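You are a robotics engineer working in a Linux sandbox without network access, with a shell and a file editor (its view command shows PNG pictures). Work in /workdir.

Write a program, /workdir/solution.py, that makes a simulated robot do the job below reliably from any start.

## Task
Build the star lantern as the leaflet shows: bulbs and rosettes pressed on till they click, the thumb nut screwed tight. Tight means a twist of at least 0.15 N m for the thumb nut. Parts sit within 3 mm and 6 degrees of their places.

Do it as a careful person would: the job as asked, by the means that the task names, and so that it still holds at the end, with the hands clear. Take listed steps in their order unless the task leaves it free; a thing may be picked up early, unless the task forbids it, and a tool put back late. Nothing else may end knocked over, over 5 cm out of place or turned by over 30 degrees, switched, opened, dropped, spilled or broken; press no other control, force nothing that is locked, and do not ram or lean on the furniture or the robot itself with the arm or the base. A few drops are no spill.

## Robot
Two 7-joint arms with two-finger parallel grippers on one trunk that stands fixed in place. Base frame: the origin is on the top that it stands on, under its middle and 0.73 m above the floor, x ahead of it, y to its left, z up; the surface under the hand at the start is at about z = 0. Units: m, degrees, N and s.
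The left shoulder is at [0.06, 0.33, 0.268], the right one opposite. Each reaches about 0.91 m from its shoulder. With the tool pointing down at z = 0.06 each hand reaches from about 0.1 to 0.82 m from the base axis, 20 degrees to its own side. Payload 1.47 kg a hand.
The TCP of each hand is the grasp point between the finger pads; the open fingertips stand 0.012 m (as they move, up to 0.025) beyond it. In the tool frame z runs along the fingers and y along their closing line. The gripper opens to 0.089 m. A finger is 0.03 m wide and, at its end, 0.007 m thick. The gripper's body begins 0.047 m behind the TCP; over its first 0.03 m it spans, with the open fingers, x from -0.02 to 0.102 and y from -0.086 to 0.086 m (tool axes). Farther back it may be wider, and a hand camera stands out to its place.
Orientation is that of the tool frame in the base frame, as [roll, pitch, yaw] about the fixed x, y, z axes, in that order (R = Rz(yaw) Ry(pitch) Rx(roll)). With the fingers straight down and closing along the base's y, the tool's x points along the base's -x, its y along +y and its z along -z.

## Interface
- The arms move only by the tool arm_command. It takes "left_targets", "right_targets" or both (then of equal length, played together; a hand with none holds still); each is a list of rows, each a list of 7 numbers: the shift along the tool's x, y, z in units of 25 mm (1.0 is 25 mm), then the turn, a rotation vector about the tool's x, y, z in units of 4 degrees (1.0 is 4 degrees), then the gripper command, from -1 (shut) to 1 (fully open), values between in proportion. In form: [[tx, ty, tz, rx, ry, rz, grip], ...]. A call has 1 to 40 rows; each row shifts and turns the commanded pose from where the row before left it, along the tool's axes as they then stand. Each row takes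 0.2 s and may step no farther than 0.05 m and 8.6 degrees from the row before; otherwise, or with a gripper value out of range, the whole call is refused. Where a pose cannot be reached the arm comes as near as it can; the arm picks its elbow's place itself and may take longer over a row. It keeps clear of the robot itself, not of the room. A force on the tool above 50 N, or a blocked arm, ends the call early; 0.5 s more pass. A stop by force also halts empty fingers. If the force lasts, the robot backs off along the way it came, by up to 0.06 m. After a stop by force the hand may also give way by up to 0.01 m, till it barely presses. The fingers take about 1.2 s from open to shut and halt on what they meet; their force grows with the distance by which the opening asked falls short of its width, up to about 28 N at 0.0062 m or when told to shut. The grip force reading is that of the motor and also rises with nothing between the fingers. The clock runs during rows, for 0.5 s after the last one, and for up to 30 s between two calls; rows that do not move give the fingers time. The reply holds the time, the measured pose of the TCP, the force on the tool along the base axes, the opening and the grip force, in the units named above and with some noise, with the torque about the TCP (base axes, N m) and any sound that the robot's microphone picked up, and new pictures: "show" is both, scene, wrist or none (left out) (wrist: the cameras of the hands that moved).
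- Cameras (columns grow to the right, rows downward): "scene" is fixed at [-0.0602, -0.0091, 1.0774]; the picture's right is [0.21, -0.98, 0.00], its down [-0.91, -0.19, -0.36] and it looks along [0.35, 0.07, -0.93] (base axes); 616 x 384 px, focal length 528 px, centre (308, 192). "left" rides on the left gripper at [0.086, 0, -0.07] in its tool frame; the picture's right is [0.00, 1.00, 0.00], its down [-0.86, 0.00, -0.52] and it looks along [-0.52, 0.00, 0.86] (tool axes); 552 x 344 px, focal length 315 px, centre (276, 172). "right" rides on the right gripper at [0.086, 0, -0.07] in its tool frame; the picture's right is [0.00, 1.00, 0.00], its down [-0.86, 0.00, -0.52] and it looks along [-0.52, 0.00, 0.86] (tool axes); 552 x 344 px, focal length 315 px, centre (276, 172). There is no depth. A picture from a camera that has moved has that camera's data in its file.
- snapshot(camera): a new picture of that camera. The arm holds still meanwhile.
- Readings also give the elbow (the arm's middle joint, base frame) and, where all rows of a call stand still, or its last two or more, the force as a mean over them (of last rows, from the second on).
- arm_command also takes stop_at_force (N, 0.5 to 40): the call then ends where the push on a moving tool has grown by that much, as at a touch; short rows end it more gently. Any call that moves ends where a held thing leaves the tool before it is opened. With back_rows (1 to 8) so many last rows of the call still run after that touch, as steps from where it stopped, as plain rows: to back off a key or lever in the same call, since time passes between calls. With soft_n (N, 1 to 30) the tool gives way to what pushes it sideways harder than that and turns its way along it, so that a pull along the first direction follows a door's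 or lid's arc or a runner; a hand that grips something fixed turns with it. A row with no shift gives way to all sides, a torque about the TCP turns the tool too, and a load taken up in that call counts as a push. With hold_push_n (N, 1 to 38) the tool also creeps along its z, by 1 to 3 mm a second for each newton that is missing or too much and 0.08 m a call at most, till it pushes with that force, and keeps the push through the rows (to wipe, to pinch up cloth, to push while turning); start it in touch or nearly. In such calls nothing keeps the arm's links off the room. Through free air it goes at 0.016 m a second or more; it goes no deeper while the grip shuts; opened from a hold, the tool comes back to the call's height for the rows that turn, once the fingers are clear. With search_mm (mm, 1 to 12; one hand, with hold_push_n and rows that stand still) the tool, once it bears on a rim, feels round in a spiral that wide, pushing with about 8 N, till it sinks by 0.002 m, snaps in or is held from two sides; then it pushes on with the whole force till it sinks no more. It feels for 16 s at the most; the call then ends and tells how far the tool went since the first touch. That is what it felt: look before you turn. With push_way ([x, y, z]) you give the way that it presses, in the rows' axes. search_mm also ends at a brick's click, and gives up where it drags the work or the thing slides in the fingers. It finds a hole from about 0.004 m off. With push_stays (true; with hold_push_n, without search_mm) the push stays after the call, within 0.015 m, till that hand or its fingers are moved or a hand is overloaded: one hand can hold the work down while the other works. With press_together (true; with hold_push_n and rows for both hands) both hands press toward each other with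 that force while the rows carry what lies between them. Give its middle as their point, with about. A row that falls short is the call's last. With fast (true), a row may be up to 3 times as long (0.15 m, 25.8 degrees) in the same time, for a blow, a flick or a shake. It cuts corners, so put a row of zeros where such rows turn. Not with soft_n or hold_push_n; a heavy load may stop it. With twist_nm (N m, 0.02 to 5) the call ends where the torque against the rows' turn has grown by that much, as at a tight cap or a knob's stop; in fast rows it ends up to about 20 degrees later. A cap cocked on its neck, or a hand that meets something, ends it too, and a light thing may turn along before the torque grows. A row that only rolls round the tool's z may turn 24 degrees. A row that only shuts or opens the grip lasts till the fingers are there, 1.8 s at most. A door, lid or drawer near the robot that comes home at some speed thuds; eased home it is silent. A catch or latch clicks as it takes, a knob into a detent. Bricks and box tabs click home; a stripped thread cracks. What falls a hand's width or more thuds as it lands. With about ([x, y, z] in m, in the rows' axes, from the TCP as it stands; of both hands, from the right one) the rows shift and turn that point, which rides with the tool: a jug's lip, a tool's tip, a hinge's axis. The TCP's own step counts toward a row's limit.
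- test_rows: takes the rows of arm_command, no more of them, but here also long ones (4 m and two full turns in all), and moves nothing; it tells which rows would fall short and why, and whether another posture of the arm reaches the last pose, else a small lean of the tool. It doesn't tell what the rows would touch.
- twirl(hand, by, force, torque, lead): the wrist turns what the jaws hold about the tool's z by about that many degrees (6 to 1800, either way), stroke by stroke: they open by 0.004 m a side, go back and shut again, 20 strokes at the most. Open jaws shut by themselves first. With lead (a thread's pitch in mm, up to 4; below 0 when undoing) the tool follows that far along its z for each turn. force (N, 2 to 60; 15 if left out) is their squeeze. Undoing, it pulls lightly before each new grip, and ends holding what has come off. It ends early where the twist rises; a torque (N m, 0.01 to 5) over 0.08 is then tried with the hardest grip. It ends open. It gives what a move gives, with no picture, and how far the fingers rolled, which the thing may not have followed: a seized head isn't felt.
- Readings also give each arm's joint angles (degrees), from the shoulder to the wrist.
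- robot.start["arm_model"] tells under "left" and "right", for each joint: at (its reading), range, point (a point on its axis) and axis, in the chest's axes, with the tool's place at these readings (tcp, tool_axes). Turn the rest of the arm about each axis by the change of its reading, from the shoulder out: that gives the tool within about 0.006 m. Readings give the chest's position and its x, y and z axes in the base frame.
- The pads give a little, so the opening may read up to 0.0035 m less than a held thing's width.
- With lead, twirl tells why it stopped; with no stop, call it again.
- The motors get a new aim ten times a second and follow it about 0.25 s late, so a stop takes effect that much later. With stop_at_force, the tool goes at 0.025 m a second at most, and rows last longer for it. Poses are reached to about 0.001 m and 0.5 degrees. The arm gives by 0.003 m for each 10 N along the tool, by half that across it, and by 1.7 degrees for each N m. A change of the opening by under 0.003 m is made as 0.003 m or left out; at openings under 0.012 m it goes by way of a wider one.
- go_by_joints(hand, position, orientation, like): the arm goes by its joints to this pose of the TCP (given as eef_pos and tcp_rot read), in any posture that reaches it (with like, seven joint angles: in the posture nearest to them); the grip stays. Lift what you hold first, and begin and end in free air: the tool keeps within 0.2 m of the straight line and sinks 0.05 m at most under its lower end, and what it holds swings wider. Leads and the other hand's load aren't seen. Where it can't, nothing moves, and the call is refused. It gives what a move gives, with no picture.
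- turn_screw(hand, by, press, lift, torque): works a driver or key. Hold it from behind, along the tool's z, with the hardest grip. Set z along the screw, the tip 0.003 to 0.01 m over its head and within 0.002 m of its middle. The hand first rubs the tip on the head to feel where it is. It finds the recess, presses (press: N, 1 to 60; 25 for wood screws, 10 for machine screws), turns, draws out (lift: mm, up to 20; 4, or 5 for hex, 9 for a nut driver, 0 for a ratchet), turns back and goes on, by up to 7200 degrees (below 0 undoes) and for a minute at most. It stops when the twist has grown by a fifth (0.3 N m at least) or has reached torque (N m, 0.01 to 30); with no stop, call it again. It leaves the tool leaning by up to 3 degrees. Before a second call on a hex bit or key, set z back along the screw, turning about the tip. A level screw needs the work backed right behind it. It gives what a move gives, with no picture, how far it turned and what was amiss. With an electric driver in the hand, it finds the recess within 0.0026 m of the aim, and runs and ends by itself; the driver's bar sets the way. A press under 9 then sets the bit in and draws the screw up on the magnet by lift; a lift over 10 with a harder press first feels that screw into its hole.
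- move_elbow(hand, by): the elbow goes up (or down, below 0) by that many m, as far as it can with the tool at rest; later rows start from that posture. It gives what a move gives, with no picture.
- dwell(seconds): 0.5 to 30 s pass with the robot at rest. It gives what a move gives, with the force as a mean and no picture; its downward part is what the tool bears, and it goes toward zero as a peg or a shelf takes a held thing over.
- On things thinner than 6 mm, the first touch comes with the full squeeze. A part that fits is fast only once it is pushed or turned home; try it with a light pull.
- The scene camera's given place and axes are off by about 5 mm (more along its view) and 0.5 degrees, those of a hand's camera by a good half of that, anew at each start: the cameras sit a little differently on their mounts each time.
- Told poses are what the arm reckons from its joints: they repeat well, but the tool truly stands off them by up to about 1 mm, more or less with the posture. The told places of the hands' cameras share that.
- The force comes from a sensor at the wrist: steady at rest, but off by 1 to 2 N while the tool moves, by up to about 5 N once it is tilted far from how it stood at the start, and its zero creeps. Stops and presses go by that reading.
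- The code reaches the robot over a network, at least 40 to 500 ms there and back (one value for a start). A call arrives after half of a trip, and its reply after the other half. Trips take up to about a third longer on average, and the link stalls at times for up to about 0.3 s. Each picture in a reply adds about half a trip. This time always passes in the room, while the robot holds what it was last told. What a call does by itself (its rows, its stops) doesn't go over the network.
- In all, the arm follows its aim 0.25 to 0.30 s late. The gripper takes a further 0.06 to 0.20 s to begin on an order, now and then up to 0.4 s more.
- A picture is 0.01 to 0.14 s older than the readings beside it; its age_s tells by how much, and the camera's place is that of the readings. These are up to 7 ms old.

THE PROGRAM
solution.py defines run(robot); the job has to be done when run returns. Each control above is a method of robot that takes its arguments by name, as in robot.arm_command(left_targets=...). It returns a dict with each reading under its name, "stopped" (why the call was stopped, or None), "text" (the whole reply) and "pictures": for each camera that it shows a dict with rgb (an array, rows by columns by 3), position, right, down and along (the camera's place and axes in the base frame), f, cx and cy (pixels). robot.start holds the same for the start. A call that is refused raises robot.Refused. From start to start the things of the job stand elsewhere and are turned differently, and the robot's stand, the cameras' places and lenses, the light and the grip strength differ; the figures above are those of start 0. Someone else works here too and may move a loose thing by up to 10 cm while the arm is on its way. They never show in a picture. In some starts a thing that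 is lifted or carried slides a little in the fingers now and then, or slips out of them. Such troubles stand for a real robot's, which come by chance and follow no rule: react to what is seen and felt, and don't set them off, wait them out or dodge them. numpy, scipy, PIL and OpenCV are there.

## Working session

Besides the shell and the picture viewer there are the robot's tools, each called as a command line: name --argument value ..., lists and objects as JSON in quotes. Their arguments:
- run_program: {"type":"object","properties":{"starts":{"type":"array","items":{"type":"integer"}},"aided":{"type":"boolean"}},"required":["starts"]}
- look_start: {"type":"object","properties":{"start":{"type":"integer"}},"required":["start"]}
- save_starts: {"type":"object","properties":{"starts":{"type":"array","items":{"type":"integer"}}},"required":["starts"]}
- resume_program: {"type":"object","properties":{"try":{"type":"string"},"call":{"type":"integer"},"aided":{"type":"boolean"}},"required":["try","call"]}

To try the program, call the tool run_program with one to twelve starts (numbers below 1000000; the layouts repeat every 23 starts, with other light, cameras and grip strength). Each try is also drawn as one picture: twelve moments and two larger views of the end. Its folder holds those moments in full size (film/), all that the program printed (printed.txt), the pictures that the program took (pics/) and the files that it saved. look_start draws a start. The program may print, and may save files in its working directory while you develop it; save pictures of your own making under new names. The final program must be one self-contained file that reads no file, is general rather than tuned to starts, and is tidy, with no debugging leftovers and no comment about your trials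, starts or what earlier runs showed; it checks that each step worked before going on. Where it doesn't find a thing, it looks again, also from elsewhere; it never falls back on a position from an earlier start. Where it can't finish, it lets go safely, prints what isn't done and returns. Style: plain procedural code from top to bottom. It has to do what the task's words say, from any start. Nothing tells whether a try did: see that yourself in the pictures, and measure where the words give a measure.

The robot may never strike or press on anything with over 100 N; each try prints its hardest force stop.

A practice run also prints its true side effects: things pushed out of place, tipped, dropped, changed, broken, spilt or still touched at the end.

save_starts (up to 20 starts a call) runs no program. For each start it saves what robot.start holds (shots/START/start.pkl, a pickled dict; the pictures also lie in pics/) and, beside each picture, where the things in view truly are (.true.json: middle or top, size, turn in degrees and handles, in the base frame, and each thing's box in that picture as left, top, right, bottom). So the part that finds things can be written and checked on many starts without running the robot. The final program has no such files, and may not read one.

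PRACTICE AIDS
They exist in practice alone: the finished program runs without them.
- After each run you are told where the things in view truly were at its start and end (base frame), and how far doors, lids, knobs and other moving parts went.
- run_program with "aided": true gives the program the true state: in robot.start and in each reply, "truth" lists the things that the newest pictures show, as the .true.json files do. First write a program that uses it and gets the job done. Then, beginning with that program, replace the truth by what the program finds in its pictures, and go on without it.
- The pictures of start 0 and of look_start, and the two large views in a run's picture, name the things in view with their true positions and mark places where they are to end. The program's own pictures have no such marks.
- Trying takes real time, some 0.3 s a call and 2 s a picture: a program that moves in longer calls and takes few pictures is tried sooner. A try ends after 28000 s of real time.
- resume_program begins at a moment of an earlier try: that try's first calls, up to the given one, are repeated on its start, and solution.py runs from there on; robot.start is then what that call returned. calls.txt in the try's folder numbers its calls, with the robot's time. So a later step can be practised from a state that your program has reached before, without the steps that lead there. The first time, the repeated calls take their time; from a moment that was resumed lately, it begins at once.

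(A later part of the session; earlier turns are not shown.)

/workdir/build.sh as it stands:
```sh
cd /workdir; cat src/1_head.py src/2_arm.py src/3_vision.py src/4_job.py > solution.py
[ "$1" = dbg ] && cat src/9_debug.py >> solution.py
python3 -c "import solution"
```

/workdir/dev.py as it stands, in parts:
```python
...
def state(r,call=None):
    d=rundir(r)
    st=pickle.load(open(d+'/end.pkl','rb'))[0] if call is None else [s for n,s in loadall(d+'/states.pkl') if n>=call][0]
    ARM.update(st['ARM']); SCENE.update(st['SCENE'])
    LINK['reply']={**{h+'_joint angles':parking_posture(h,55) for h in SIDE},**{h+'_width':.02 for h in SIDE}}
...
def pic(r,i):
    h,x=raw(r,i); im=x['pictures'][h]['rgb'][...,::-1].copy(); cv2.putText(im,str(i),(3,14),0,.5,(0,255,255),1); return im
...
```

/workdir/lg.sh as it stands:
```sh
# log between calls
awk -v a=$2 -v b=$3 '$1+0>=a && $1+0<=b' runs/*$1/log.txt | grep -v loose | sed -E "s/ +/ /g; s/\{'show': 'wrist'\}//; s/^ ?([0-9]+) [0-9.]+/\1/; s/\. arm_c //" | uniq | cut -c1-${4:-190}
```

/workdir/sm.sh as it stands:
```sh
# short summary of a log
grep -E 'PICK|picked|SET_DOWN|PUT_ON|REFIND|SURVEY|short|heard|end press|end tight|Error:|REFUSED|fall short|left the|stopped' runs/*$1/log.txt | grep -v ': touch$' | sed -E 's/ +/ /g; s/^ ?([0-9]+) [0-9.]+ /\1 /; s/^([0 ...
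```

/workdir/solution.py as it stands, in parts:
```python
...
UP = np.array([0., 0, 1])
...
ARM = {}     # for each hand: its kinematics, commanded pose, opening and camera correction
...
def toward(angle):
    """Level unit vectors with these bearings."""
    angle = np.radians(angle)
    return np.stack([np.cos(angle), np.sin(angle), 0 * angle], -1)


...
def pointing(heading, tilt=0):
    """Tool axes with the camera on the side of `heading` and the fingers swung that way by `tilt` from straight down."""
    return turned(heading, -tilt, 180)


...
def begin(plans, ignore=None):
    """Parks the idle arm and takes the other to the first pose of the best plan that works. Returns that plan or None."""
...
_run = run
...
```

View /workdir/start0/pics/000_scene.png

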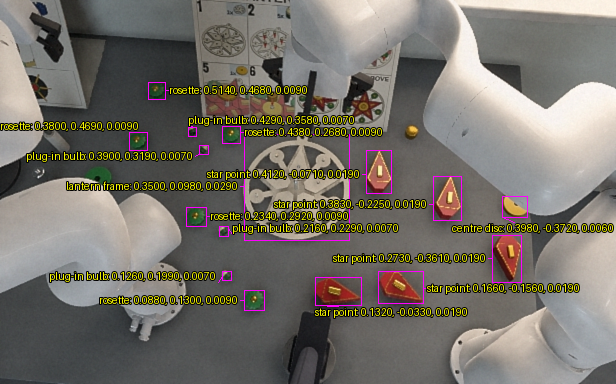

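```bash
cd /workdir && bash sm.sh 012_start10 4000; bash lg.sh 012_start10 180 212
```

```text
SURVEY 0 | 61 bul(486,168) r down | 79 bul(375,290) r on s1.1 snap True | 107 bul(437,174) l down | 124 bul(435,-175) l on s4.5 s2.5 snap True | 155 bul(220,47) l down | 171 bul(435,-235) l on s0.8 False | 208 bul(118,46) l down | 225 bul(435,-235) l on down | 247 bul(435,215) l on down | 268 bul(435,215) l on down | 289 bul(435,215) l on down | 310 bul(435,215) l on down | 331 bul(435,215) l on down | 352 bul(435,215) l on down | 373 bul(435,215) l on down | 391 bul(435,215) l on down | 412 bul(435,215) l on down | 433 bul(435,215) l on down | 454 bul(435,215) l on down | 475 bul(435,215) l on down | 496 bul(435,215) l on down | 517 bul(435,215) l on down | 538 bul(435,215) l on down | 559 bul(435,215) l on s1.0 snap True | 587 bul(230,414) l down | 603 bul(375,290) l down | 619 bul(435,-235) l on s4.9 s1.1 snap True | 647 sta(323,-185) l on s-0.3 | 667 sta(364,-410) r on s2.4 s1.3 | 692 sta(479,-395) r on s-0.1 | 715 sta(266,-333) l down | 732 sta(345,-295) l on s-0.4 | 755 sta(131,-75) l on s3.0 s-0.8 | 779 ros(180,169) r on s6.2 801 stopped in row 10 (right hand): it sank and bears again, or is held from two sides; the commanded pose is now the measured one s-0.4 True | 804 ros(338,404) l on s6.6 823 stopped in row 7 (left hand): it sank and bears again, or is held from two sides; the commanded pose is now the measured one s-0.2 True | 826 ros(495,319) l on s1.1 snap True | 852 ros(168,367) 856 test_rows right hand would fall short: row 2, 3 (row 2: the arm would meet the robot's body; short by 0.019 m and 0.0 degrees; no clear  860 test_rows left hand would fall short: row 2, 3 (row 2: the arm would meet the robot's body; short by 0.019 m and 0.0 degrees; no clear p 863 test_rows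 right hand would fall short: row 2, 3 (row 2: the arm would meet the robot's body; short by 0.008 m and 0.0 degrees; another p l down | 879 ros(390,290) 889 stopped in row 4 (left hand): the held thing left the tool; the commanded pose is now the measured one FAIL | 889 ros(86,170) r down | 906 ros(390,-220) r on down | 928 ros(390,-220) r on down | 949 ros(390,-220) r on s1.2 snap True SURVEY 0 SURVEY 1 | 1027 ros(421,213) FAIL SURVEY 0 SURVEY 1 | 1087 ros(420,214) FAIL SURVEY 0 SURVEY 1 | 1147 ros(421,214) FAIL SURVEY 0 KeyError: 'too long' 

180 l [ 433.1 -230.6 55. ] F [-0.1, -0.4, -0.6] w 13.7 
181 l [ 433. -230.6 140.3] F [-0.1, -0.3, -0.9] w 13.7 
181 picked left [ 0.4 0. 28. ]
181 PUT_ON left
181 ranked 120 -> 114 [('l', 0.12, 270, None)]
182 . go_by l [322.6 -8.3 140.2] F [-0.3, -0.6, -0.3] w 13.7 [ 50 -1 3 134 0 47 -101] 
184 l [322.6 -8.2 140.2] F [-0.1, -0.5, -0.2] w 13.7  
184 view 37 left
184 fit bulb [37] [322.3 -8.7 112.2 -74.7 0.1 -0. ] moved [ 0.1 -0.3 0. -0. 0. 0. ] share 0.63
184 fit frame [37] [361.1 19.4 0.3 359.9 0. 0. ] moved [0.2 0.2 0.2 0.1 0. 0. ] share 1.00
185 l [322.5 -8.8 51.1] F [0.0, -0.7, 0.0] w 13.7 
186 l [322.5 -8.5 51.3] F [0.0, -0.7, 0.0] w 13.7  
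186 view 38 left
186 fit bulb [38] [322. -8.5 23.3 -74.8 0.1 -0. ] moved [-0. 0.3 0. -0.1 0. 0. ] share 0.50
186 fit frame [38] [360.9 19.9 0.4 359.9 0. 0. ] moved [-0.2 0.5 0.1 -0. 0. 0. ] share 1.00
187 l [322.2 -8.5 46.9] F [0.1, -0.8, 0.1] w 13.7 
188 l [322.2 -7.6 46.9] F [0.0, -0.8, -0.3] w 13.7 
189 l [322.4 -8.7 47.3] F [-0.1, -0.7, -0.2] w 13.7 
190 l [322.2 -7.4 47. ] F [-0.3, -0.6, -0.4] w 13.7 
191 l [322.6 -8.1 40.2] F [0.1, -0.5, 0.2] w 13.7 {'stop_at_force': 3} stopped in row 9 (left hand): touch
191 short 0.8
191 PRESS_HOME left 3 2
191 short 0.8
192 l [322.8 -8. 40.1] F [-0.3, 0.2, 7.9] w 13.7 
193 l [322.8 -8. 40. ] F [-0.1, -0.8, 12.5] w 13.7 
194 l [322.9 -8.1 40. ] F [-1.0, 0.8, 20.2] w 13.7 
195 l [322.8 -8.1 38.4] F [-0.8, -0.3, 23.6] w 13.7 
196 l [322.5 -7.8 36.8] F [-0.1, -0.4, 26.6] w 14.1 
197 l [322.3 -7.6 36.9] F [1.7, -3.6, 5.6] w 14.1 
198 l [322.1 -7.5 37. ] F [0.5, -1.5, 3.7] w 14.1 
199 l [321.9 -7.9 36.9] F [0.6, 0.1, 0.9] w 14.1 
200 l [324. -6.9 37.9] F [0.0, -0.3, -0.2] w 20.7 
201 l [323.6 -6.7 86. ] F [0.0, -0.6, -0.3] w 20.7 
202 l [323.7 -6.8 85.8] F [-0.1, -0.6, -0.3] w 0.0 
203 l [323.7 -6.8 85.8] F [0.0, -0.6, -0.3] w 0.0  
203 view 39 left
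203 fit frame [39] [364.1 20.9 0.3 358.4 0. 0. ] moved [ 3.2 1. -0.1 -1.5 0. 0. ] share 1.00
204 l [326.8 -6. 62.8] F [-0.1, -0.6, 0.1] w 0.0 
205 l [326.7 -5.7 51.7] F [-0.1, -0.7, -0.3] w 0.0 {'stop_at_force': 3} 
206 l [325.5 -4.7 49.5] F [0.2, -0.7, 1.7] w 0.0 
206 end press_home False
207 l [325.1 -3.6 138.7] F [0.0, -0.6, -0.3] w 0.0 
208 l [325.2 -3.6 138.3] F [0.1, -0.6, -0.2] w 0.0  
208 view 40 left
208 fit frame [40] [364.1 20.9 0.3 358.4 0. 0. ] moved [ 0. -0.1 -0. 0. 0. 0. ] share 1.00
208 fit bulb [40] [323.5 -6.7 11.3 574.4 0. 0. ] moved [-1. -0.4 0. -0. 0. 0. ] share 0.00
208 end put_on None
208 PICK bulb [118.8 46.8 7. 132. 90. 0. ]
208 ranked 40 -> 23 [('l', 1.41, 0, 0)]
209 l [325.1 -3.6 138.3] F [0.1, -0.6, -0.2] w 24.9 
210 . go_by l [101.6 65.8 140.2] F [0.0, -0.2, 0.0] w 24.9 [ 83 -38 0 166 -3 49 -144] 
212 l [101.7 65.7 140.2] F [0.0, -0.4, -0.1] w 24.9  
212 view 41 left
212 fit bulb [41] [119.1 48.6 7. 136.4 90. 0. ] moved [0.7 0.8 0. 4.4 0. 0. ] share 0.90
212 ranked 1 -> 1 [('l', 1.32, 0, 0)]
```

```bash
cd /workdir && bash lg.sh 012_start0 218 250; cat runs/012_start0/calls.txt | sed -n 228,245p | cut -c1-300
```

```text
218 r [152.4 79. 55.1] F [-0.3, -0.6, -0.2] w 24.8  
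218 view 41 right
218 fit bulb [40, 41] [152.7 79. 0. 2.4 0. 0. ] moved [-0. -0.1 0. -1.2 0. 0. ] share 0.76
219 r [152.1 79.4 27.6] F [-0.1, -0.6, -0.1] w 24.8 {'stop_at_force': 4} 
220 r [152.1 79.4 27.6] F [-0.1, -0.6, 0.0] w 13.6 
221 r [152.7 79.3 54.6] F [0.1, -0.4, -0.2] w 13.6 
222 r [153. 79.2 140.3] F [-0.1, -0.6, -0.3] w 13.6 
222 picked right [-0.7 0. 27.6]
222 PUT_ON right
222 ranked 120 -> 115 [('r', 0.03, 180, None)]
223 . go_by r [295.7 122.2 140.1] F [0.0, -0.7, -0.2] w 13.6 [ 60 13 3 116 -1 51 -114] 
225 r [297.4 121.2 140. ] F [-0.2, -0.5, -0.3] w 13.6  
225 view 42 right
225 fit bulb [42] [297.4 120.8 112.4 -0.5 -0.1 0.2] moved [-0.7 -0.5 0. -0.1 0. 0. ] share 0.66
225 fit frame [42] [339.3 97.3 0.2 6. 0. 0. ] moved [-0.1 -0.1 0. -0.1 0. 0. ] share 1.00
226 r [297.1 121.5 51.2] F [-0.1, -0.5, -0.1] w 13.6 
227 r [297.1 121.1 50.4] F [0.0, -0.5, -0.2] w 13.6  
227 view 43 right
227 fit bulb [43] [297.3 120.5 22.8 -0.3 -0.1 0.2] moved [-0.5 -0.6 0. 0.1 0. 0. ] share 0.60
227 fit frame [43] [339.2 97.2 0.1 6.1 0. 0. ] moved [-0.1 -0.1 -0.2 0.1 0. 0. ] share 0.97
228 r [297.2 121.3 45.9] F [0.0, -0.6, -0.1] w 13.6 
229 r [297.4 121.2 40.1] F [-0.1, -0.7, 0.1] w 13.6 {'stop_at_force': 3} stopped in row 9 (right hand): touch
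229 short 1.4
229 PRESS_HOME right 2 2
229 short 1.4
230 r [297.2 121. 40. ] F [0.8, -1.0, 6.1] w 13.6 
231 r [297.3 121. 40. ] F [-0.5, -0.5, 10.8] w 13.6 
232 r [297.2 120.9 39.9] F [0.4, -1.1, 16.7] w 13.6 
233 r [297.2 121. 39.8] F [-0.3, -0.8, 22.5] w 13.6 
234 r [297.2 120.7 37.8] F [0.4, 1.0, 23.7] w 13.6 
235 r [297.2 120.8 36.9] F [0.5, 1.0, 29.3] w 13.6 
236 r [297.3 121. 37. ] F [1.3, 2.5, 9.0] w 13.6 
237 r [297.3 121. 37. ] F [1.7, 1.9, 3.3] w 13.6 
238 r [297.2 120.8 37.1] F [1.3, 1.4, 1.3] w 13.6 
239 r [296.1 119.3 36.7] F [-0.8, -1.5, 2.1] w 13.6 stops so far: 1, the hardest at 70 N | stopped in row 1 (right hand): the force on the tool passed its limit at 70 N (the readings are fro
240 r [296.2 119.4 37.7] F [-0.2, -0.5, -0.2] w 13.6 stops so far: 1, the hardest at 70 N
241 r [296.4 119.7 37.9] F [-0.1, -0.7, -0.3] w 20.4 stops so far: 1, the hardest at 70 N
242 r [296. 119.5 85.2] F [0.2, -0.7, -0.2] w 20.4 stops so far: 1, the hardest at 70 N
243 r [296.1 119.7 85.2] F [0.1, -0.7, -0.1] w 0.0 stops so far: 1, the hardest at 70 N
244 r [296.1 119.7 85.2] F [0.2, -0.7, 0.0] w 0.0  stops so far: 1, the hardest at 70 N
244 view 44 right
244 fit frame [44] [341.3 97.2 0.1 2.7 0. 0. ] moved [ 2.1 -0. 0. -3.4 0. 0. ] share 0.09
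245 r [298.4 121.6 61.7] F [0.0, -0.3, 0.2] w 0.0 stops so far: 1, the hardest at 70 N
246 r [298.2 121.6 51.3] F [0.2, -0.3, -0.3] w 0.0 {'stop_at_force': 3} stops so far: 1, the hardest at 70 N
247 r [297.1 120. 47. ] F [0.2, -0.7, 0.0] w 0.0 stops so far: 1, the hardest at 70 N
247 end press_home False
248 r [297.1 120.2 140.4] F [0.0, -0.6, -0.2] w 0.0 stops so far: 1, the hardest at 70 N
249 r [297.1 120.3 140.2] F [0.0, -0.4, -0.2] w 0.0  stops so far: 1, the hardest at 70 N
249 view 45 right
249 fit frame [45] [346.2 99.9 0.1 2. 0. 0. ] moved [ 7. 2.7 0. -4.1 0. 0. ] share 0.09
249 fit bulb [45] [299.1 122.9 11.1 150.1 0. 0. ] moved [1.6 1.8 0. 0. 0. 0. ] share 0.09
249 end put_on None
249 PICK bulb [216.7 447.6 7. 252. 90. 0. ]
249 ranked 40 -> 4 [('l', 4.44, 90, -20)]
250 l [211.6 547.4 409.3] F [0.2, -0.1, -0.6] w 28.8 stops so far: 1, the hardest at 70 N
228 337.3 s arm_command
229 339.9 s arm_command
230 340.9 s arm_command
231 342.0 s arm_command
232 343.1 s arm_command
233 344.2 s arm_command
234 345.2 s arm_command
235 346.3 s arm_command
236 348.0 s arm_command
237 349.1 s arm_command
238 349.9 s arm_command
239 351.0 s arm_command
240 351.9 s arm_command
241 353.1 s arm_command
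242 354.6 s arm_command
243 355.8 s arm_command
244 356.7 s arm_command
245 357.7 s arm_command
```

```bash
cd /workdir && grep -h 'fall short' runs/012_start*/log.txt | sed -E 's/ +/ /g' | cut -c1-330 | head -12; echo; grep -E 'fit (ros|sta|bul)' runs/012_start10/log.txt | awk '$1>=880 && $1<=975' | sed -E 's/ +/ /g' | cut -c1-150; echo; grep -B1 'end put_on' runs/012_start*/log.txt | grep 'fit' | sed -E 's/ +/ /g; s/runs.012_//' | cut -c1-150
```

```text
 856 1655.5 test_rows right hand would fall short: row 2, 3 (row 2: the arm would meet the robot's body; short by 0.019 m and 0.0 degrees; no clear posture reaches the last pose from here)
 860 1666.0 test_rows left hand would fall short: row 2, 3 (row 2: the arm would meet the robot's body; short by 0.019 m and 0.0 degrees; no clear posture reaches the last pose from here)
 863 1675.7 test_rows right hand would fall short: row 2, 3 (row 2: the arm would meet the robot's body; short by 0.008 m and 0.0 degrees; another posture of the arm reaches the last pose)
 540 857.6 test_rows left hand would fall short: row 2, 3 (row 2: the arm would meet the robot's body; short by 0.029 m and 0.0 degrees; no clear posture reaches the last pose from here)
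 544 866.6 test_rows right hand would fall short: row 2, 3 (row 2: the arm would meet the robot's body; short by 0.029 m and 0.0 degrees; no clear posture reaches the last pose from here)
 547 874.6 test_rows left hand would fall short: row 2, 3 (row 2: the arm would meet the robot's body; short by 0.029 m and 0.0 degrees; no clear posture reaches the last pose from here)
 550 882.4 test_rows right hand would fall short: row 2, 3 (row 2: the arm would meet the robot's body; short by 0.029 m and 0.0 degrees; no clear posture reaches the last pose from here)
 553 890.0 test_rows left hand would fall short: row 2, 3 (row 2: the arm would meet the robot's body; short by 0.029 m and 0.0 degrees; no clear posture reaches the last pose from here)
 556 897.9 test_rows right hand would fall short: row 2, 3 (row 2: the arm would meet the robot's body; short by 0.029 m and 0.0 degrees; no clear posture reaches the last pose from here)
 559 906.6 test_rows left hand would fall short: row 2, 3 (row 2: the arm would meet the robot's body; short by 0.029 m and 0.0 degrees; no clear posture reaches the last pose from here)
 562 914.5 test_rows right hand would fall short: row 2, 3 (row 2: the arm would meet the robot's body; short by 0.029 m and 0.0 degrees; no clear posture reaches the last pose from here)
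 565 922.2 test_rows left hand would fall short: row 2, 3 (row 2: the arm would meet the robot's body; short by 0.029 m and 0.0 degrees; no clear posture reaches the last pose from here)

 883 1715.0 fit rosette [164] [389.7 290.3 -0. 0.5 0. 0. ] moved [ 0.3 -0.1 -0. 0.5 0. 0. ] share 0.88
 885 1718.2 fit rosette [164, 165] [389.6 290.3 -0. -19.5 0. 0. ] moved [ -0.1 -0. -0. -20. 0. 0. ] share 0.87
 894 1736.2 fit rosette [166] [ 87.2 170.9 -0. 4.5 0. 0. ] moved [ 0.2 -0. -0. 4.5 0. 0. ] share 0.92
 896 1739.2 fit rosette [166, 167] [ 87.3 170.7 0. 4.7 0. 0. ] moved [ 0.2 -0.2 0.1 0.3 0. 0. ] share 0.83
 910 1766.3 fit rosette [168] [ 389.8 -220.1 -0. -9. 0. 0. ] moved [ 0.2 -0.3 -0. -9. 0. 0. ] share 0.89
 912 1769.3 fit rosette [168, 169] [ 389.7 -220. -0. -23.7 0. 0. ] moved [ -0.1 0.1 0. -14.8 0. 0. ] share 0.81
 919 1782.4 fit rosette [170] [274.7 28.1 112.7 49.4 0. 0. ] moved [-0.5 -0.2 0. -0.2 0. 0. ] share 0.76
 921 1786.3 fit rosette [171] [276.1 29.3 20.2 51.8 0. 0. ] moved [ 1.6 -0.3 0. 2.2 0. 0. ] share 0.75
 931 1807.7 fit rosette [172] [ 389.7 -220. -0. 5.7 0. 0. ] moved [ 0.2 -0.3 -0. 5.7 0. 0. ] share 0.88
 933 1810.8 fit rosette [172, 173] [ 389.7 -220. -0. -1.9 0. 0. ] moved [-0. 0.1 -0. -7.6 0. 0. ] share 0.89
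 940 1822.8 fit rosette [174] [332.9 -56.2 113.1 -37.2 -0. 0.3] moved [ 0. 0.4 0. -0.4 0. 0. ] share 0.74
 942 1826.5 fit rosette [175] [332. -57.6 19.9 -36.4 -0. 0.3] moved [-0.8 -1.1 0. 0.4 0. 0. ] share 0.61
 952 1846.7 fit rosette [176] [ 390.7 -220.2 0. -7.7 0. 0. ] moved [ 0.1 -0.6 0. -7.7 0. 0. ] share 0.92
 954 1849.7 fit rosette [176, 177] [ 390.6 -220.1 -0.1 -17.1 0. 0. ] moved [-0.1 0. -0.1 -9.5 0. 0. ] share 0.84
 961 1861.9 fit rosette [178] [274.7 29.1 113.4 85.4 0.4 -0.3] moved [ 0.2 -0.1 0. -0.1 0. 0. ] share 0.78
 963 1865.7 fit rosette [179] [275.1 28.8 20. 85.6 0.1 -0.1] moved [ 0.1 -0.1 0. 0.2 0. 0. ] share 0.82
 973 1881.7 fit rosette [180] [274.7 28.7 6. 538.8 0. 0. ] moved [-0.2 0. 0. 0.8 0. 0. ] share 0.79

start0/log.txt- 107 155.6 fit bulb [25] [388.2 102.1 10.8 6.7 0. 0. ] moved [ 0.1 0.2 0. -0. 0. 0. ] share 0.37
start0/log.txt- 177 259.3 fit bulb [35] [359. 53.9 11.2 294.2 0. 0. ] moved [-0. 0.2 0. 0.1 0. 0. ] share 0.48
start0/log.txt- 249 363.6 fit bulb [45] [299.1 122.9 11.1 150.1 0. 0. ] moved [1.6 1.8 0. 0. 0. 0. ] share 0.09
start10/log.txt- 107 194.5 fit bulb [25] [405.2 18.1 11.3 358.6 0. 0. ] moved [-0.2 -0.8 0. -0.1 0. 0. ] share 0.27
start10/log.txt- 155 297.0 fit bulb [32] [375.5 -26.3 11.1 647.9 0. 0. ] moved [-0.1 0.2 0. 0. 0. 0. ] share 0.41
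start10/log.txt- 208 390.4 fit bulb [40] [323.5 -6.7 11.3 574.4 0. 0. ] moved [-1. -0.4 0. -0. 0. 0. ] share 0.00
start10/log.txt- 587 1111.2 fit bulb [110] [379.8 66.1 11.2 430.5 0. 0. ] moved [ 0. 0.2 0. -0. 0. 0. ] share 0.55
start10/log.txt- 647 1234.5 fit bulb [119] [324. 52.6 11.3 503. 0. 0. ] moved [-0.3 0.1 0. -0. 0. 0. ] share 0.33
start10/log.txt- 667 1271.2 fit star point [124] [320.8 54.7 6.2 503.1 0. 0. ] moved [ 0.4 -0.7 0. 0.1 0. 0. ] share 0.94
start10/log.txt- 692 1333.7 fit star point [129] [378.5 72.2 6.7 431.4 0. 0. ] moved [-0.5 -1.6 0. -0.2 0. 0. ] share 0.48
start10/log.txt- 715 1377.0 fit star point [134] [377.9 -26. 6.3 647.5 0. 0. ] moved [-0.1 0.9 0. -0. 0. 0. ] share 0.61
start10/log.txt- 755 1456.1 fit star point [141] [414.4 22.7 6.5 360. 0. 0. ] moved [-0.6 -0.1 0. 0.2 0. 0. ] share 0.57
start10/log.txt- 779 1515.1 fit star point [146] [321.1 -2.4 6.3 575.1 0. 0. ] moved [1. 0.7 0. 0.3 0. 0. ] share 0.51
start10/log.txt- 804 1560.8 fit rosette [151] [432.3 -28.9 6.3 682.3 0. 0. ] moved [ 0.1 -0.2 0. 0.4 0. 0. ] share 0.81
start10/log.txt- 826 1601.0 fit rosette [156] [339.3 110.5 6.2 466.5 0. 0. ] moved [0.1 0.1 0. 0.2 0. 0. ] share 0.83
start10/log.txt- 852 1645.1 fit rosette [161] [436.4 75.4 6.1 394.6 0. 0. ] moved [0.3 0.4 0. 0.3 0. 0. ] share 0.66
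start10/log.txt- 973 1881.7 fit rosette [180] [274.7 28.7 6. 538.8 0. 0. ] moved [-0.2 0. 0. 0.8 0. 0. ] share 0.79
start2/log.txt- 124 185.1 fit bulb [26] [424.9 -10.7 10.9 1.5 0. 0. ] moved [ 0.3 -0.1 0. 0. 0. 0. ] share 0.26
start2/log.txt- 385 616.2 fit bulb [73] [389.4 33.2 11.4 73.9 0. 0. ] moved [-0. 0.3 0. -0. 0. 0. ] share 0.39
start2/log.txt- 487 775.2 fit bulb [91] [340.4 -40.4 11.2 213.1 0. 0. ] moved [-0.3 0. 0. 0. 0. 0. ] share 0.26
start2/log.txt- 536 849.9 fit bulb [98] [343.3 15.6 11.1 141.1 0. 0. ] moved [ 0.1 0. 0. -0. 0. 0. ] share 0.34
```

```bash
cd /workdir && cat mont.py && cat > t16.py <<'E'
from dev import *
r='012_start10'; state(r)
ims=[pic(r,i) for i in (25,39,40,171,175,129,141,146,180)]
cv2.imwrite('v/a.png',np.vstack([np.hstack(ims[i:i+3]) for i in (0,3,6)]))
E
python3 t16.py
```

```text
import cv2, numpy as np, sys
def mont(ims, cols, out):
    h=max(i.shape[0] for i in ims); w=max(i.shape[1] for i in ims)
    ims=[cv2.copyMakeBorder(i,0,h-i.shape[0],0,w-i.shape[1],0) for i in ims]
    while len(ims)%cols: ims.append(np.zeros_like(ims[0]))
    cv2.imwrite(out,np.vstack([np.hstack(ims[i:i+cols]) for i in range(0,len(ims),cols)]))
def crop(f,x,y,w,h,z):
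    im=cv2.imread(f) if isinstance(f,str) else f
    im=cv2.copyMakeBorder(im,300,300,300,300,0)
    return cv2.resize(im[300+y:300+y+h,300+x:300+x+w],None,fx=z,fy=z,interpolation=cv2.INTER_CUBIC)
if __name__=='__main__':
    ims=[]
    for f in sys.argv[3:]:
        im=cv2.imread(f); cv2.putText(im,f.split('/')[-1][:-4],(3,14),0,0.5,(0,255,255),1); ims.append(im)
    mont(ims,int(sys.argv[2]),sys.argv[1])
```

View /workdir/v/a.png

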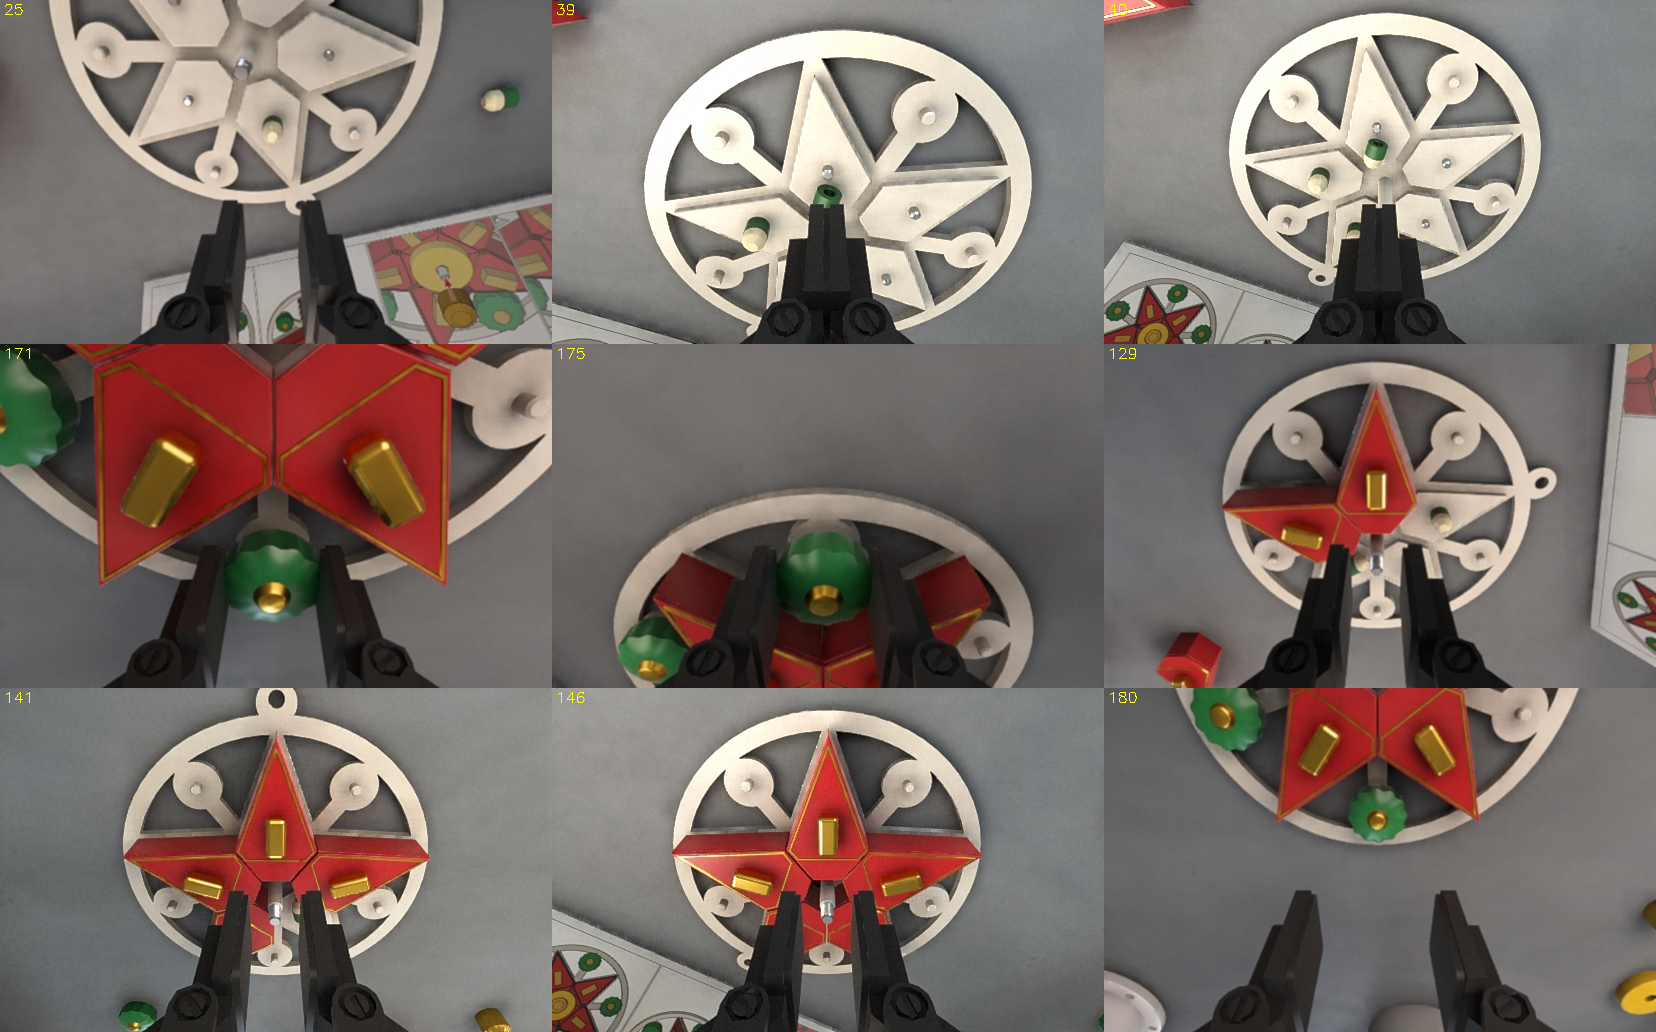

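```bash
cd /workdir && for r in 009_start0 009_start10 010_start0 011_start10 012_start0 012_start2 012_start10; do echo == $r; grep -B1 'heard' runs/$r/log.txt | grep -E 'arm_c' | sed -E 's/ +/ /g; s/\. arm_c //' | cut -c1-150; done
```

```text
== 009_start0
 114 171.7 l [351.9 142.9 40.5] F [-1.1, 0.7, 20.0] w 14.0 {'hold_push_n': 20, 'soft_n': 2} 
 115 175.4 l [351.6 142.9 36.5] F [-0.6, 0.2, 38.1] w 14.0 {'hold_push_n': 38, 'soft_n': 2} heard: snap
== 009_start10
 192 354.1 r [406.4 18.7 54.5] F [-0.2, -0.2, 0.6] w 0.0 {'stop_at_force': 3} stopped in row 12 (right hand): touch
 193 357.6 r [407.2 25.2 44.4] F [1.6, 2.6, 37.3] w 0.0 {'hold_push_n': 38, 'soft_n': 2} heard: snap
 259 483.5 l [362.8 47.7 38.1] F [-0.9, 0.8, 19.9] w 14.1 {'hold_push_n': 20, 'soft_n': 2} heard: snap
 312 589.1 r [355.7 -42.3 39.4] F [-2.1, -3.0, 21.3] w 14.1 {'hold_push_n': 20, 'soft_n': 2} heard: snap
== 010_start0
== 011_start10
 190 348.7 r [404.6 20. 54.8] F [0.0, -0.1, 0.2] w 0.0 {'stop_at_force': 3} stopped in row 4 (right hand): touch
 191 350.6 r [404.3 19.5 53. ] F [-0.6, -0.1, 37.5] w 0.0 {'hold_push_n': 38, 'soft_n': 2} heard: snap
== 012_start0
 100 146.0 l [389.5 101.3 39.3] F [-0.8, 1.5, 20.4] w 14.0 
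 101 147.1 l [389.2 101.7 37.5] F [-0.9, 1.3, 24.2] w 14.0 heard: snap
 170 249.6 r [359.6 53.9 39.7] F [-0.7, -1.6, 18.3] w 14.0 
 171 250.6 r [359.1 53.8 38.6] F [0.1, 0.2, 22.0] w 14.0 heard: snap
== 012_start2
 117 175.1 l [425.1 -10.7 53.5] F [-0.8, 0.8, 27.7] w 0.0 
 118 176.3 l [424.3 -10.7 52.4] F [-0.3, 0.1, 32.0] w 0.0 heard: snap
 377 605.1 r [389.9 33.3 39.8] F [-1.6, -0.6, 17.1] w 14.0 
 378 606.3 r [389.7 32.9 38.7] F [0.3, 0.1, 20.7] w 14.0 heard: snap
 481 767.0 r [340.4 -39.7 54.1] F [-0.9, 0.3, 11.6] w 0.0 
 482 768.1 r [339.9 -39.9 52.8] F [-0.5, -0.8, 18.3] w 0.0 heard: snap
 529 840.1 r [344.4 15.4 40. ] F [-1.6, -1.5, 19.5] w 13.6 
 530 841.2 r [344.1 14.9 38.7] F [0.2, -1.1, 23.3] w 13.6 heard: snap
== 012_start10
 100 181.9 r [405.7 19.7 39.5] F [-1.0, -1.8, 17.6] w 14.1 
 101 183.3 r [405.6 19.4 38.4] F [0.7, 0.6, 20.0] w 14.1 heard: snap
 147 283.4 l [375.7 -25.6 40. ] F [-1.2, 1.3, 21.4] w 14.1 
 148 284.8 l [375.5 -25.2 37.9] F [-0.8, 0.4, 24.2] w 14.1 heard: snap
 580 1099.6 l [380.4 66. 39.6] F [-0.5, -0.8, 10.9] w 14.1 
 581 1101.0 l [380.2 66.1 38.7] F [-1.9, 1.4, 17.7] w 14.1 heard: snap
 641 1223.7 l [325. 52.6 40. ] F [-1.1, 1.3, 13.7] w 13.7 
 642 1225.0 l [324.8 52.8 38.9] F [0.3, 1.2, 18.7] w 13.7 heard: snap
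 801 1552.5 r [432.5 -28.2 33.2] F [-0.3, -0.4, 0.2] w 36.5 {'hold_push_n': 9, 'search_mm': 3} the right tool went since the first touch: [-0.0015, -0
 823 1593.5 l [339. 110.8 33.2] F [0.0, -0.7, -0.7] w 36.9 {'hold_push_n': 9, 'search_mm': 3} the left tool went since the first touch: [-0.0001, 0.00
 845 1633.5 l [436.6 75. 34.2] F [-0.3, 0.0, 6.0] w 36.5 
 846 1634.8 l [436.5 75.5 33.3] F [1.5, -0.8, 8.8] w 36.5 heard: snap
 969 1874.1 r [275.3 28.8 33. ] F [-1.2, -0.6, 5.1] w 35.9 heard: snap
```

```bash
cd /workdir && bash lg.sh 012_start2 101 121 130 | grep -v -E 'view|short'; echo; bash lg.sh 012_start2 466 484 130| grep -v -E 'view|short'; bash lg.sh 012_start10 800 802 600
```

```text
101 l [425.4 -11. 37.7] F [0.5, -0.6, 24.7] w 14.0 
102 l [424.8 -11.1 36. ] F [2.0, -0.3, 28.1] w 14.0 
103 l [424.7 -11.1 36.1] F [1.5, -2.3, 9.4] w 14.0 
104 l [424.8 -11.2 36.2] F [0.8, -1.8, 4.4] w 14.0 
105 l [424.6 -11. 36.2] F [0.4, 0.0, 3.1] w 14.0 
106 l [425.2 -11.2 36.9] F [-0.2, 0.3, 0.1] w 14.0 
107 l [425.2 -11.5 37.8] F [0.7, 0.1, 0.2] w 20.4 
108 l [425.4 -11.2 85.7] F [0.7, 0.5, 0.0] w 20.4 
109 l [425.5 -11.2 85.8] F [0.8, 0.2, 0.4] w 0.0 
110 l [425.5 -11.2 85.8] F [0.5, 0.3, 0.2] w 0.0  
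110 fit frame [25] [376.7 -12. -0.2 1.4 0. 0. ] moved [-0.3 0.7 -0.1 0.1 0. 0. ] share 1.00
111 l [425.1 -10.9 61.6] F [0.8, 0.1, 0.1] w 0.0 
112 l [425.1 -10.8 54.1] F [0.3, 0.1, 0.2] w 0.0 {'stop_at_force': 3} stopped in row 6 (left hand): touch
113 l [425.2 -11. 53.9] F [0.8, 0.1, 6.5] w 0.0 
114 l [425.1 -11. 53.8] F [0.1, 0.9, 11.3] w 0.0 
115 l [425.1 -11. 53.6] F [-0.7, 1.0, 17.1] w 0.0 
116 l [425.2 -10.8 53.6] F [-1.5, 1.0, 23.3] w 0.0 
117 l [425.1 -10.7 53.5] F [-0.8, 0.8, 27.7] w 0.0 
118 l [424.3 -10.7 52.4] F [-0.3, 0.1, 32.0] w 0.0 heard: snap
119 l [424.5 -10.9 52.6] F [2.2, -1.0, 11.3] w 0.0 
120 l [424.7 -11. 52.8] F [0.7, -1.8, 4.0] w 0.0 
121 l [424.3 -10.8 52.9] F [1.2, -0.5, 2.2] w 0.0 

466 r [338.3 -42.1 47.3] F [-0.2, 0.6, -0.1] w 14.0 
467 r [338.1 -43.8 47. ] F [-0.1, 0.4, -0.7] w 14.0 
468 r [338.2 -43.5 43.8] F [-0.4, 0.5, -0.5] w 14.0 {'stop_at_force': 3} stopped in row 6 (right hand): touch
469 r [339.6 -40.7 41.1] F [-1.0, -0.4, 0.6] w 14.0 {'hold_push_n': 9, 'search_mm': 3} the right tool went since the first touch: 
469 PRESS_HOME right 3 2
470 r [338.6 -41.6 37.6] F [0.2, 1.6, -0.5] w 14.0 
471 r [338.2 -41.7 37.1] F [0.3, 0.2, 7.3] w 14.0 
472 r [338.4 -41.6 37.3] F [-0.6, 0.7, 2.7] w 14.0 
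473 r [338.7 -41.3 38. ] F [-0.3, 0.7, -0.2] w 14.0 
474 r [338.8 -41.2 38.1] F [-0.6, 0.6, -0.3] w 20.4 
475 r [338.5 -41.4 84.8] F [-0.1, 0.6, -0.4] w 20.4 
476 r [338.7 -41.2 84.8] F [-0.3, 0.4, -0.6] w 0.0 
477 r [338.7 -41.2 84.8] F [-0.2, 0.1, -0.5] w 0.0  
477 fit frame [90] [380.9 -14.2 0.2 -2.9 0. 0. ] moved [ 4.7 -0.7 0. -4.8 0. 0. ] share 1.00
478 r [339.9 -40. 61. ] F [-0.4, 0.1, -0.4] w 0.0 
479 r [340.5 -39.3 54.6] F [-0.6, 0.3, 0.1] w 0.0 {'stop_at_force': 3} stopped in row 6 (right hand): touch
480 r [340.4 -39.5 54.4] F [-1.0, 0.0, 6.5] w 0.0 
481 r [340.4 -39.7 54.1] F [-0.9, 0.3, 11.6] w 0.0 
482 r [339.9 -39.9 52.8] F [-0.5, -0.8, 18.3] w 0.0 heard: snap
483 r [340. -39.9 53.1] F [0.4, 1.5, 2.7] w 0.0 
484 r [340. -40. 53.2] F [0.3, 1.6, 1.9] w 0.0 
800 r [434.2 -27.1 39.8] F [-0.6, -0.8, -0.1] w 36.5 {'stop_at_force': 3} stopped in row 7 (right hand): touch
800 short 6.2
801 r [432.5 -28.2 33.2] F [-0.3, -0.4, 0.2] w 36.5 {'hold_push_n': 9, 'search_mm': 3} the right tool went since the first touch: [-0.0015, -0.0011, -0.007] | heard: snap | stopped in row 10 (right hand): it sank and bears again, or is held from two sides; the commanded pose is now the measured one
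801 short -0.4
801 PRESS_HOME right 4 4
801 short -0.4
802 r [432.5 -28.2 33.1] F [-0.7, -1.0, -0.2] w 44.1 
802 end press_home True
```

```bash
cd /workdir && cat t14.py; ls shots/2; ls shots/2/pics; python3 - <<'E'
import json,glob,numpy as np
for s in range(23):
    th={}
    for f in glob.glob(f'shots/{s}/**/*.true.json',recursive=True)+glob.glob(f'shots/{s+23}/**/*.true.json',recursive=True):
        d=json.load(open(f))
        for t in (d if isinstance(d,list) else d.get('things',d)):
            p=t.get('middle') or t.get('top')
            th[(t['name'],round(p[0],2),round(p[1],2))]=p
    out=[]
    for (n,_,_),p in th.items():
        for b,c in (('L',(.06,.33)),('R',(.06,-.33)),('M',(0,0))):
            d=np.hypot(p[0]-c[0],p[1]-c[1])
            if d<0.145: out.append('%s%s(%.0f,%.0f)d%.0f'%(n[-4:],b,p[0]*1e3,p[1]*1e3,d*1e3))
    print(s,len(th),' '.join(out))
E
```

```text
from dev import *
state('006_start0',117)
for h in SIDE: ARM[h]['load']=None; ARM[h]['opening']=.02
N={'plug-in bulb':'bulb'}
def layout(s):
    T={}
    for c in ('scene','left','right'):
        for t in json.load(open(f'shots/{s}/pics/000_{c}.true.json'))['things']: T[(t['name'],tuple(t['centre']))]=t
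    SCENE.update(loose=[],others=[],filled=[],table=[(0.06,0.33),(0.06,-0.33)])
    for t in T.values():
        k=N.get(t['name'],t['name']); c=np.r_[t['centre'][:2],0]
        if k=='lantern frame':
            y=t['yaw']+90; SCENE['frame']=np.r_[c-.009*toward(y),y,0,0]; SCENE['leaflet']=np.r_[c+.135*toward(y),y,0,0]
        elif k in KINDS:
            p=np.r_[c,0,0,0]
            if k=='bulb': p=np.r_[c-.009*toward(t['yaw'])+.007*UP,t['yaw'],90,0]
            if k=='star point': p=np.r_[c-.008*toward(t['yaw']),t['yaw'],0,0]
            SCENE['loose'].append(dict(kind=k,pose=p,credit=2,seen=None,failed=[])); SCENE['table'].append(tuple(p[:2]))
def options(part):
    kind,planned=part['kind'],part['pose']; direct=direct_holds(kind,planned)
    return ranked([grasp_plan(hand, kind, planned, heading, tilt, abs(tilt) / 20 + (0 if tilt == 0 and (hand, heading) in direct else 2.5))
                  for hand in SIDE for heading in range(0, 360, 90 if has_direction(kind, planned) else 15) for tilt in (0, 20, -20, 35, -35)], part),direct
if __name__=='__main__':
  for s in map(int,sys.argv[1:]):
    layout(s); out=[]; t0=time.time()
    for kind in KINDS:
        for part in loose(kind):
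            r,direct=options(part)
            if not r: out.append('NONE:%s%s'%(kind[:3],np.round(mm(part['pose'])[[0,1,3]]).astype(int).tolist()))
            elif r[0]['tilt'] or (r[0]['hand'],r[0]['heading']) not in direct: out.append('%s%s%d/%d:%.1f'%(kind[:1],r[0]['hand'][0].upper(),r[0]['heading'],r[0]['tilt'],r[0]['cost']))
            forget(part)
        at=(KINDS[kind]['hold']+.025)*UP
        for n in range(KINDS[kind]['count']):
            r=ranked([p for h in SIDE for hd in ((0,180) if kind=='star point' else (0,)) for p in seat_plans(h,kind,hd,at)])
            if not r: out.append('NOSEAT:'+kind[:3]); break
            SCENE['filled'].append((kind,r[0]['number']))
            if r[0]['cost']>2.2: out.append('seat-%s%.1f'%(kind[0],r[0]['cost']))
    print(s,np.round(mm(SCENE['frame'])[[0,1,3]]).astype(int).tolist(),' '.join(out),'%.0fs'%(time.time()-t0),flush=True)
pics
start.pkl
000_left.json
000_left.png
000_left.true.json
000_right.json
000_right.png
000_right.true.json
000_scene.json
000_scene.png
000_scene.true.jsonTraceback (most recent call last):
  File "<stdin>", line 8, in <module>
TypeError: 'NoneType' object is not subscriptable
```

```bash
cd /workdir && bash lg.sh 012_start10 852 872 150 | grep -v view; bash lg.sh 012_start2 536 553 120
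```

```text
852 l [436.9 75.5 139.6] F [0.3, -0.7, -1.3] w 43.1  
852 fit frame [161] [363.5 25.4 0.1 358.3 0. 0. ] moved [-0. -0. 0.1 -0. 0. 0. ] share 0.96
852 fit rosette [161] [436.4 75.4 6.1 394.6 0. 0. ] moved [0.3 0.4 0. 0.3 0. 0. ] share 0.66
852 end put_on None
852 PICK rosette [168.6 367.8 -0. 0. 0. 0. ]
852 ranked 160 -> 24 [('l', 1.63, 0, None)]
852 ranked 240 -> 9 [('r', 5.56, 150, 35)]
853 r [ 212.3 -547.1 408.4] F [-0.4, -1.4, -0.2] w 46.7 
854 . go_by l [308.8 420.7 409. ] F [0.5, -0.6, -1.1] w 43.1 [-20 -38 0 120 0 98 0] 
855 . go_by r [219. 338.3 139.8] F [-1.5, -2.4, -0.2] w 46.7 [ 63 46 5 71 35 63 -100] 
856 test_rows right hand would fall short: row 2, 3 (row 2: the arm would meet the robot's body; short by 0.019 m and 0.0 degrees; no clear posture re
857 l [309.3 420.5 408.7] F [0.7, -1.0, -1.0] w 47.1 
858 . go_by r [ 211.6 -547.2 409.2] F [-0.3, -1.4, 0.0] w 46.7 [-55 -38 0 120 0 98 0] 
859 . go_by l [220.4 338.3 139.3] F [0.7, -0.8, -1.1] w 47.1 [ 5 -26 7 158 -8 82 164] 
860 test_rows left hand would fall short: row 2, 3 (row 2: the arm would meet the robot's body; short by 0.019 m and 0.0 degrees; no clear posture rea
861 . go_by l [308.8 421.3 409. ] F [0.8, -0.9, -0.9] w 47.1 [-19 -38 -1 120 0 98 0] 
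862 . go_by r [226.7 351.8 139.8] F [-1.6, -2.3, -0.1] w 46.7 [64 64 4 39 31 84 76] 
863 test_rows right hand would fall short: row 2, 3 (row 2: the arm would meet the robot's body; short by 0.008 m and 0.0 degrees; another posture of 
864 . go_by r [ 212.4 -547.4 408.2] F [-0.3, -1.4, -0.2] w 46.7 [-55 -38 0 120 0 98 0] 
865 . go_by l [226.2 383.1 139.3] F [0.4, -1.0, -1.0] w 47.1 [-16 -20 0 153 -1 82 -1] 
867 l [225.8 383.2 140.2] F [0.5, -1.1, -1.1] w 47.1  
867 fit rosette [162] [168.4 367.2 0.1 -4.2 0. 0. ] moved [ 0.3 0.3 0.1 -4.2 0. 0. ] share 0.84
867 ranked 1 -> 1 [('l', 1.6, 15, -35)]
868 l [170.3 368.1 58.5] F [0.4, -0.7, -0.8] w 47.1 
869 l [170.4 368. 58.8] F [0.4, -0.5, -0.9] w 47.1  
869 fit rosette [162, 163] [168.6 367.3 0.2 -5.3 0. 0. ] moved [ 0.3 0.2 0.1 -1.1 0. 0. ] share 0.67
870 l [170.6 368.2 31.8] F [0.6, -0.7, -1.2] w 47.1 {'stop_at_force': 4} 
871 l [170.6 368.3 31.9] F [0.5, -0.7, -0.8] w 36.5 
872 l [171. 367.9 59.1] F [0.6, -0.8, -1.3] w 36.5 
536 r [343.2 15. 139.8] F [-0.2, 0.8, -0.3] w 20.8  
536 view 98 right
536 fit frame [98] [380.5 -14.6 0.1 -2.9 0. 0. ] moved [-0.3 0.1 -0.1 0.1 0. 0. ] share 1.00
536 fit bulb [98] [343.3 15.6 11.1 141.1 0. 0. ] moved [ 0.1 0. 0. -0. 0. 0. ] share 0.34
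536 end put_on None
536 PICK bulb [133.4 260.7 7. 180. 90. 0. ]
536 ranked 40 -> 2 [('l', 7.54, 90, -35)]
537 l [309.3 421.4 408.2] F [0.2, 0.0, -0.5] w 28.8 
538 . go_by r [ 211.7 -547. 409.2] F [-0.2, 0.9, -0.5] w 20.8 [-55 -38 0 120 0 98 0] 
539 . go_by l [124.6 201.2 139.7] F [0.8, 0.3, 0.1] w 28.8 [ 74 -29 2 160 -7 83 -11] 
540 test_rows left hand would fall short: row 2, 3 (row 2: the arm would meet the robot's body; short by 0.029 m and 0.0
541 r [ 212.1 -546.9 409. ] F [-0.2, 0.7, -0.2] w 28.8 
542 . go_by l [211.9 547.3 409.5] F [0.4, 0.1, 0.7] w 28.8 [-55 -38 0 120 0 98 0] 
543 . go_by r [124.3 201.3 139.9] F [-0.6, 0.5, -0.5] w 28.8 [ 80 8 9 138 47 0 131] 
544 test_rows right hand would fall short: row 2, 3 (row 2: the arm would meet the robot's body; short by 0.029 m and 0.
544 picked None FAILED
544 PICK bulb [133.4 260.7 7. 180. 90. 0. ]
544 ranked 40 -> 2 [('l', 7.6, 90, -35)]
545 . go_by r [ 212.1 -547.5 409. ] F [-0.1, 0.9, -0.5] w 28.8 [-55 -38 0 120 0 98 0] 
546 . go_by l [124.3 201.7 140.3] F [0.4, 0.1, -0.1] w 28.8 [ 75 -29 2 160 -7 84 -11] 
547 test_rows left hand would fall short: row 2, 3 (row 2: the arm would meet the robot's body; short by 0.029 m and 0.0
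548 . go_by l [211.9 547.5 409.1] F [0.4, 0.2, -0.4] w 28.8 [-55 -38 0 120 0 98 0] 
549 . go_by r [124.7 201.6 140. ] F [-0.7, 0.8, -0.5] w 28.8 [ 80 8 9 138 49 0 130] 
550 test_rows right hand would fall short: row 2, 3 (row 2: the arm would meet the robot's body; short by 0.029 m and 0.
550 picked None FAILED
550 PICK bulb [133.4 260.7 7. 180. 90. 0. ]
550 ranked 40 -> 2 [('l', 7.6, 90, -35)]
551 . go_by r [ 211.7 -546.9 408.6] F [0.3, 0.8, -0.3] w 28.8 [-55 -38 0 120 0 98 0] 
552 . go_by l [124.2 201.6 139.3] F [0.5, 0.6, -0.2] w 28.8 [ 74 -29 2 160 -7 83 -12] 
553 test_rows left hand would fall short: row 2, 3 (row 2: the arm would meet the robot's body; short by 0.029 m and 0.0
```

```bash
cd /workdir && python3 - <<'E'
import json,glob,numpy as np
for s in range(23):
    th={}
    for f in glob.glob(f'shots/{s}/**/*.true.json',recursive=True):
        for t in json.load(open(f))['things']:
            p=t.get('centre')
            if p: th[(t['name'],round(p[0],2),round(p[1],2))]=p+[t.get('yaw',0)]
    out=[]
    for (n,_,_),p in th.items():
        for b,c in (('L',(.06,.33)),('R',(.06,-.33)),('M',(0,0))):
            d=np.hypot(p[0]-c[0],p[1]-c[1])
            if d<0.14: out.append('%s%s(b%.0f y%.0f)d%.0f'%(n[-4:],b,np.degrees(np.arctan2(p[1]-c[1],p[0]-c[0])),p[3],d*1e3))
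    print(s,len(th),' '.join(out))
E
cat > ex6.py <<'E'

def run(robot):
    import re
    globals()['build']=lambda: None
    _run(robot)
    out=[]
    for hand,centre,brg in (('right',(.06,.33),-45),('right',(.06,.33),-80),('right',(0,0),0)):
        c=np.r_[centre,0]
        for phi in range(0,360,15 if brg==-45 else 45):
            p0=c+0.24*toward(brg)
            plan=begin([dict(hand=hand,opening=0.028,cost=0,poses=[(p0+0.16*UP,pointing(brg+phi,0))])])
            if not plan: continue
            for tilt in (0,20,-20,35,-35,55):
                if tilt*np.cos(np.radians(phi))>5: continue
                R=pointing(brg+phi,tilt)
                poses=[(p0+.03*UP,R),(c+.03*UP,R)]
                rows=[]
                for (start, axes), (p, R) in zip([ARM[hand]['aim']] + poses, poses):
                    rows.append(np.r_[(p - start) @ axes / 0.025, Rot.from_matrix(axes.T @ R).as_rotvec(degrees=True) / 4, -.4].tolist())
                t=robot.test_rows(right_targets=rows)['text']
                out.append((centre,brg,phi,tilt,t))
    _pk.dump(out,open('keep.pkl','wb'))
E
bash build.sh dbg; cat ex6.py >> solution.py
```

```text
0 16 ointM(b-14 y-92)d136
1 16 etteL(b-73 y75)d104
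2 16 
3 16 discR(b106 y-132)d112
4 16 ointM(b-5 y178)d131
5 16 discR(b30 y24)d113 etteL(b-10 y99)d139
6 16 ointR(b-25 y-143)d134
7 16 ointM(b-71 y134)d139 etteL(b-68 y-37)d131
8 16 etteL(b-67 y33)d114
9 16 bulbL(b12 y103)d115
10 16 discR(b85 y-161)d94 bulbM(b26 y136)d126
11 16 
12 16 discR(b-17 y145)d105
13 16 discR(b-23 y-153)d116
14 16 ointR(b105 y127)d125
15 16 discR(b66 y-171)d118 etteL(b-46 y-160)d119 bulbL(b8 y115)d136
16 16 etteL(b-31 y35)d105
17 16 etteL(b-93 y133)d129
18 16 
19 16 discR(b125 y143)d114 etteM(b-5 y43)d125
20 16 ointM(b-70 y-102)d127 etteM(b23 y-58)d129
21 16 bulbL(b-8 y82)d121
22 16 
```

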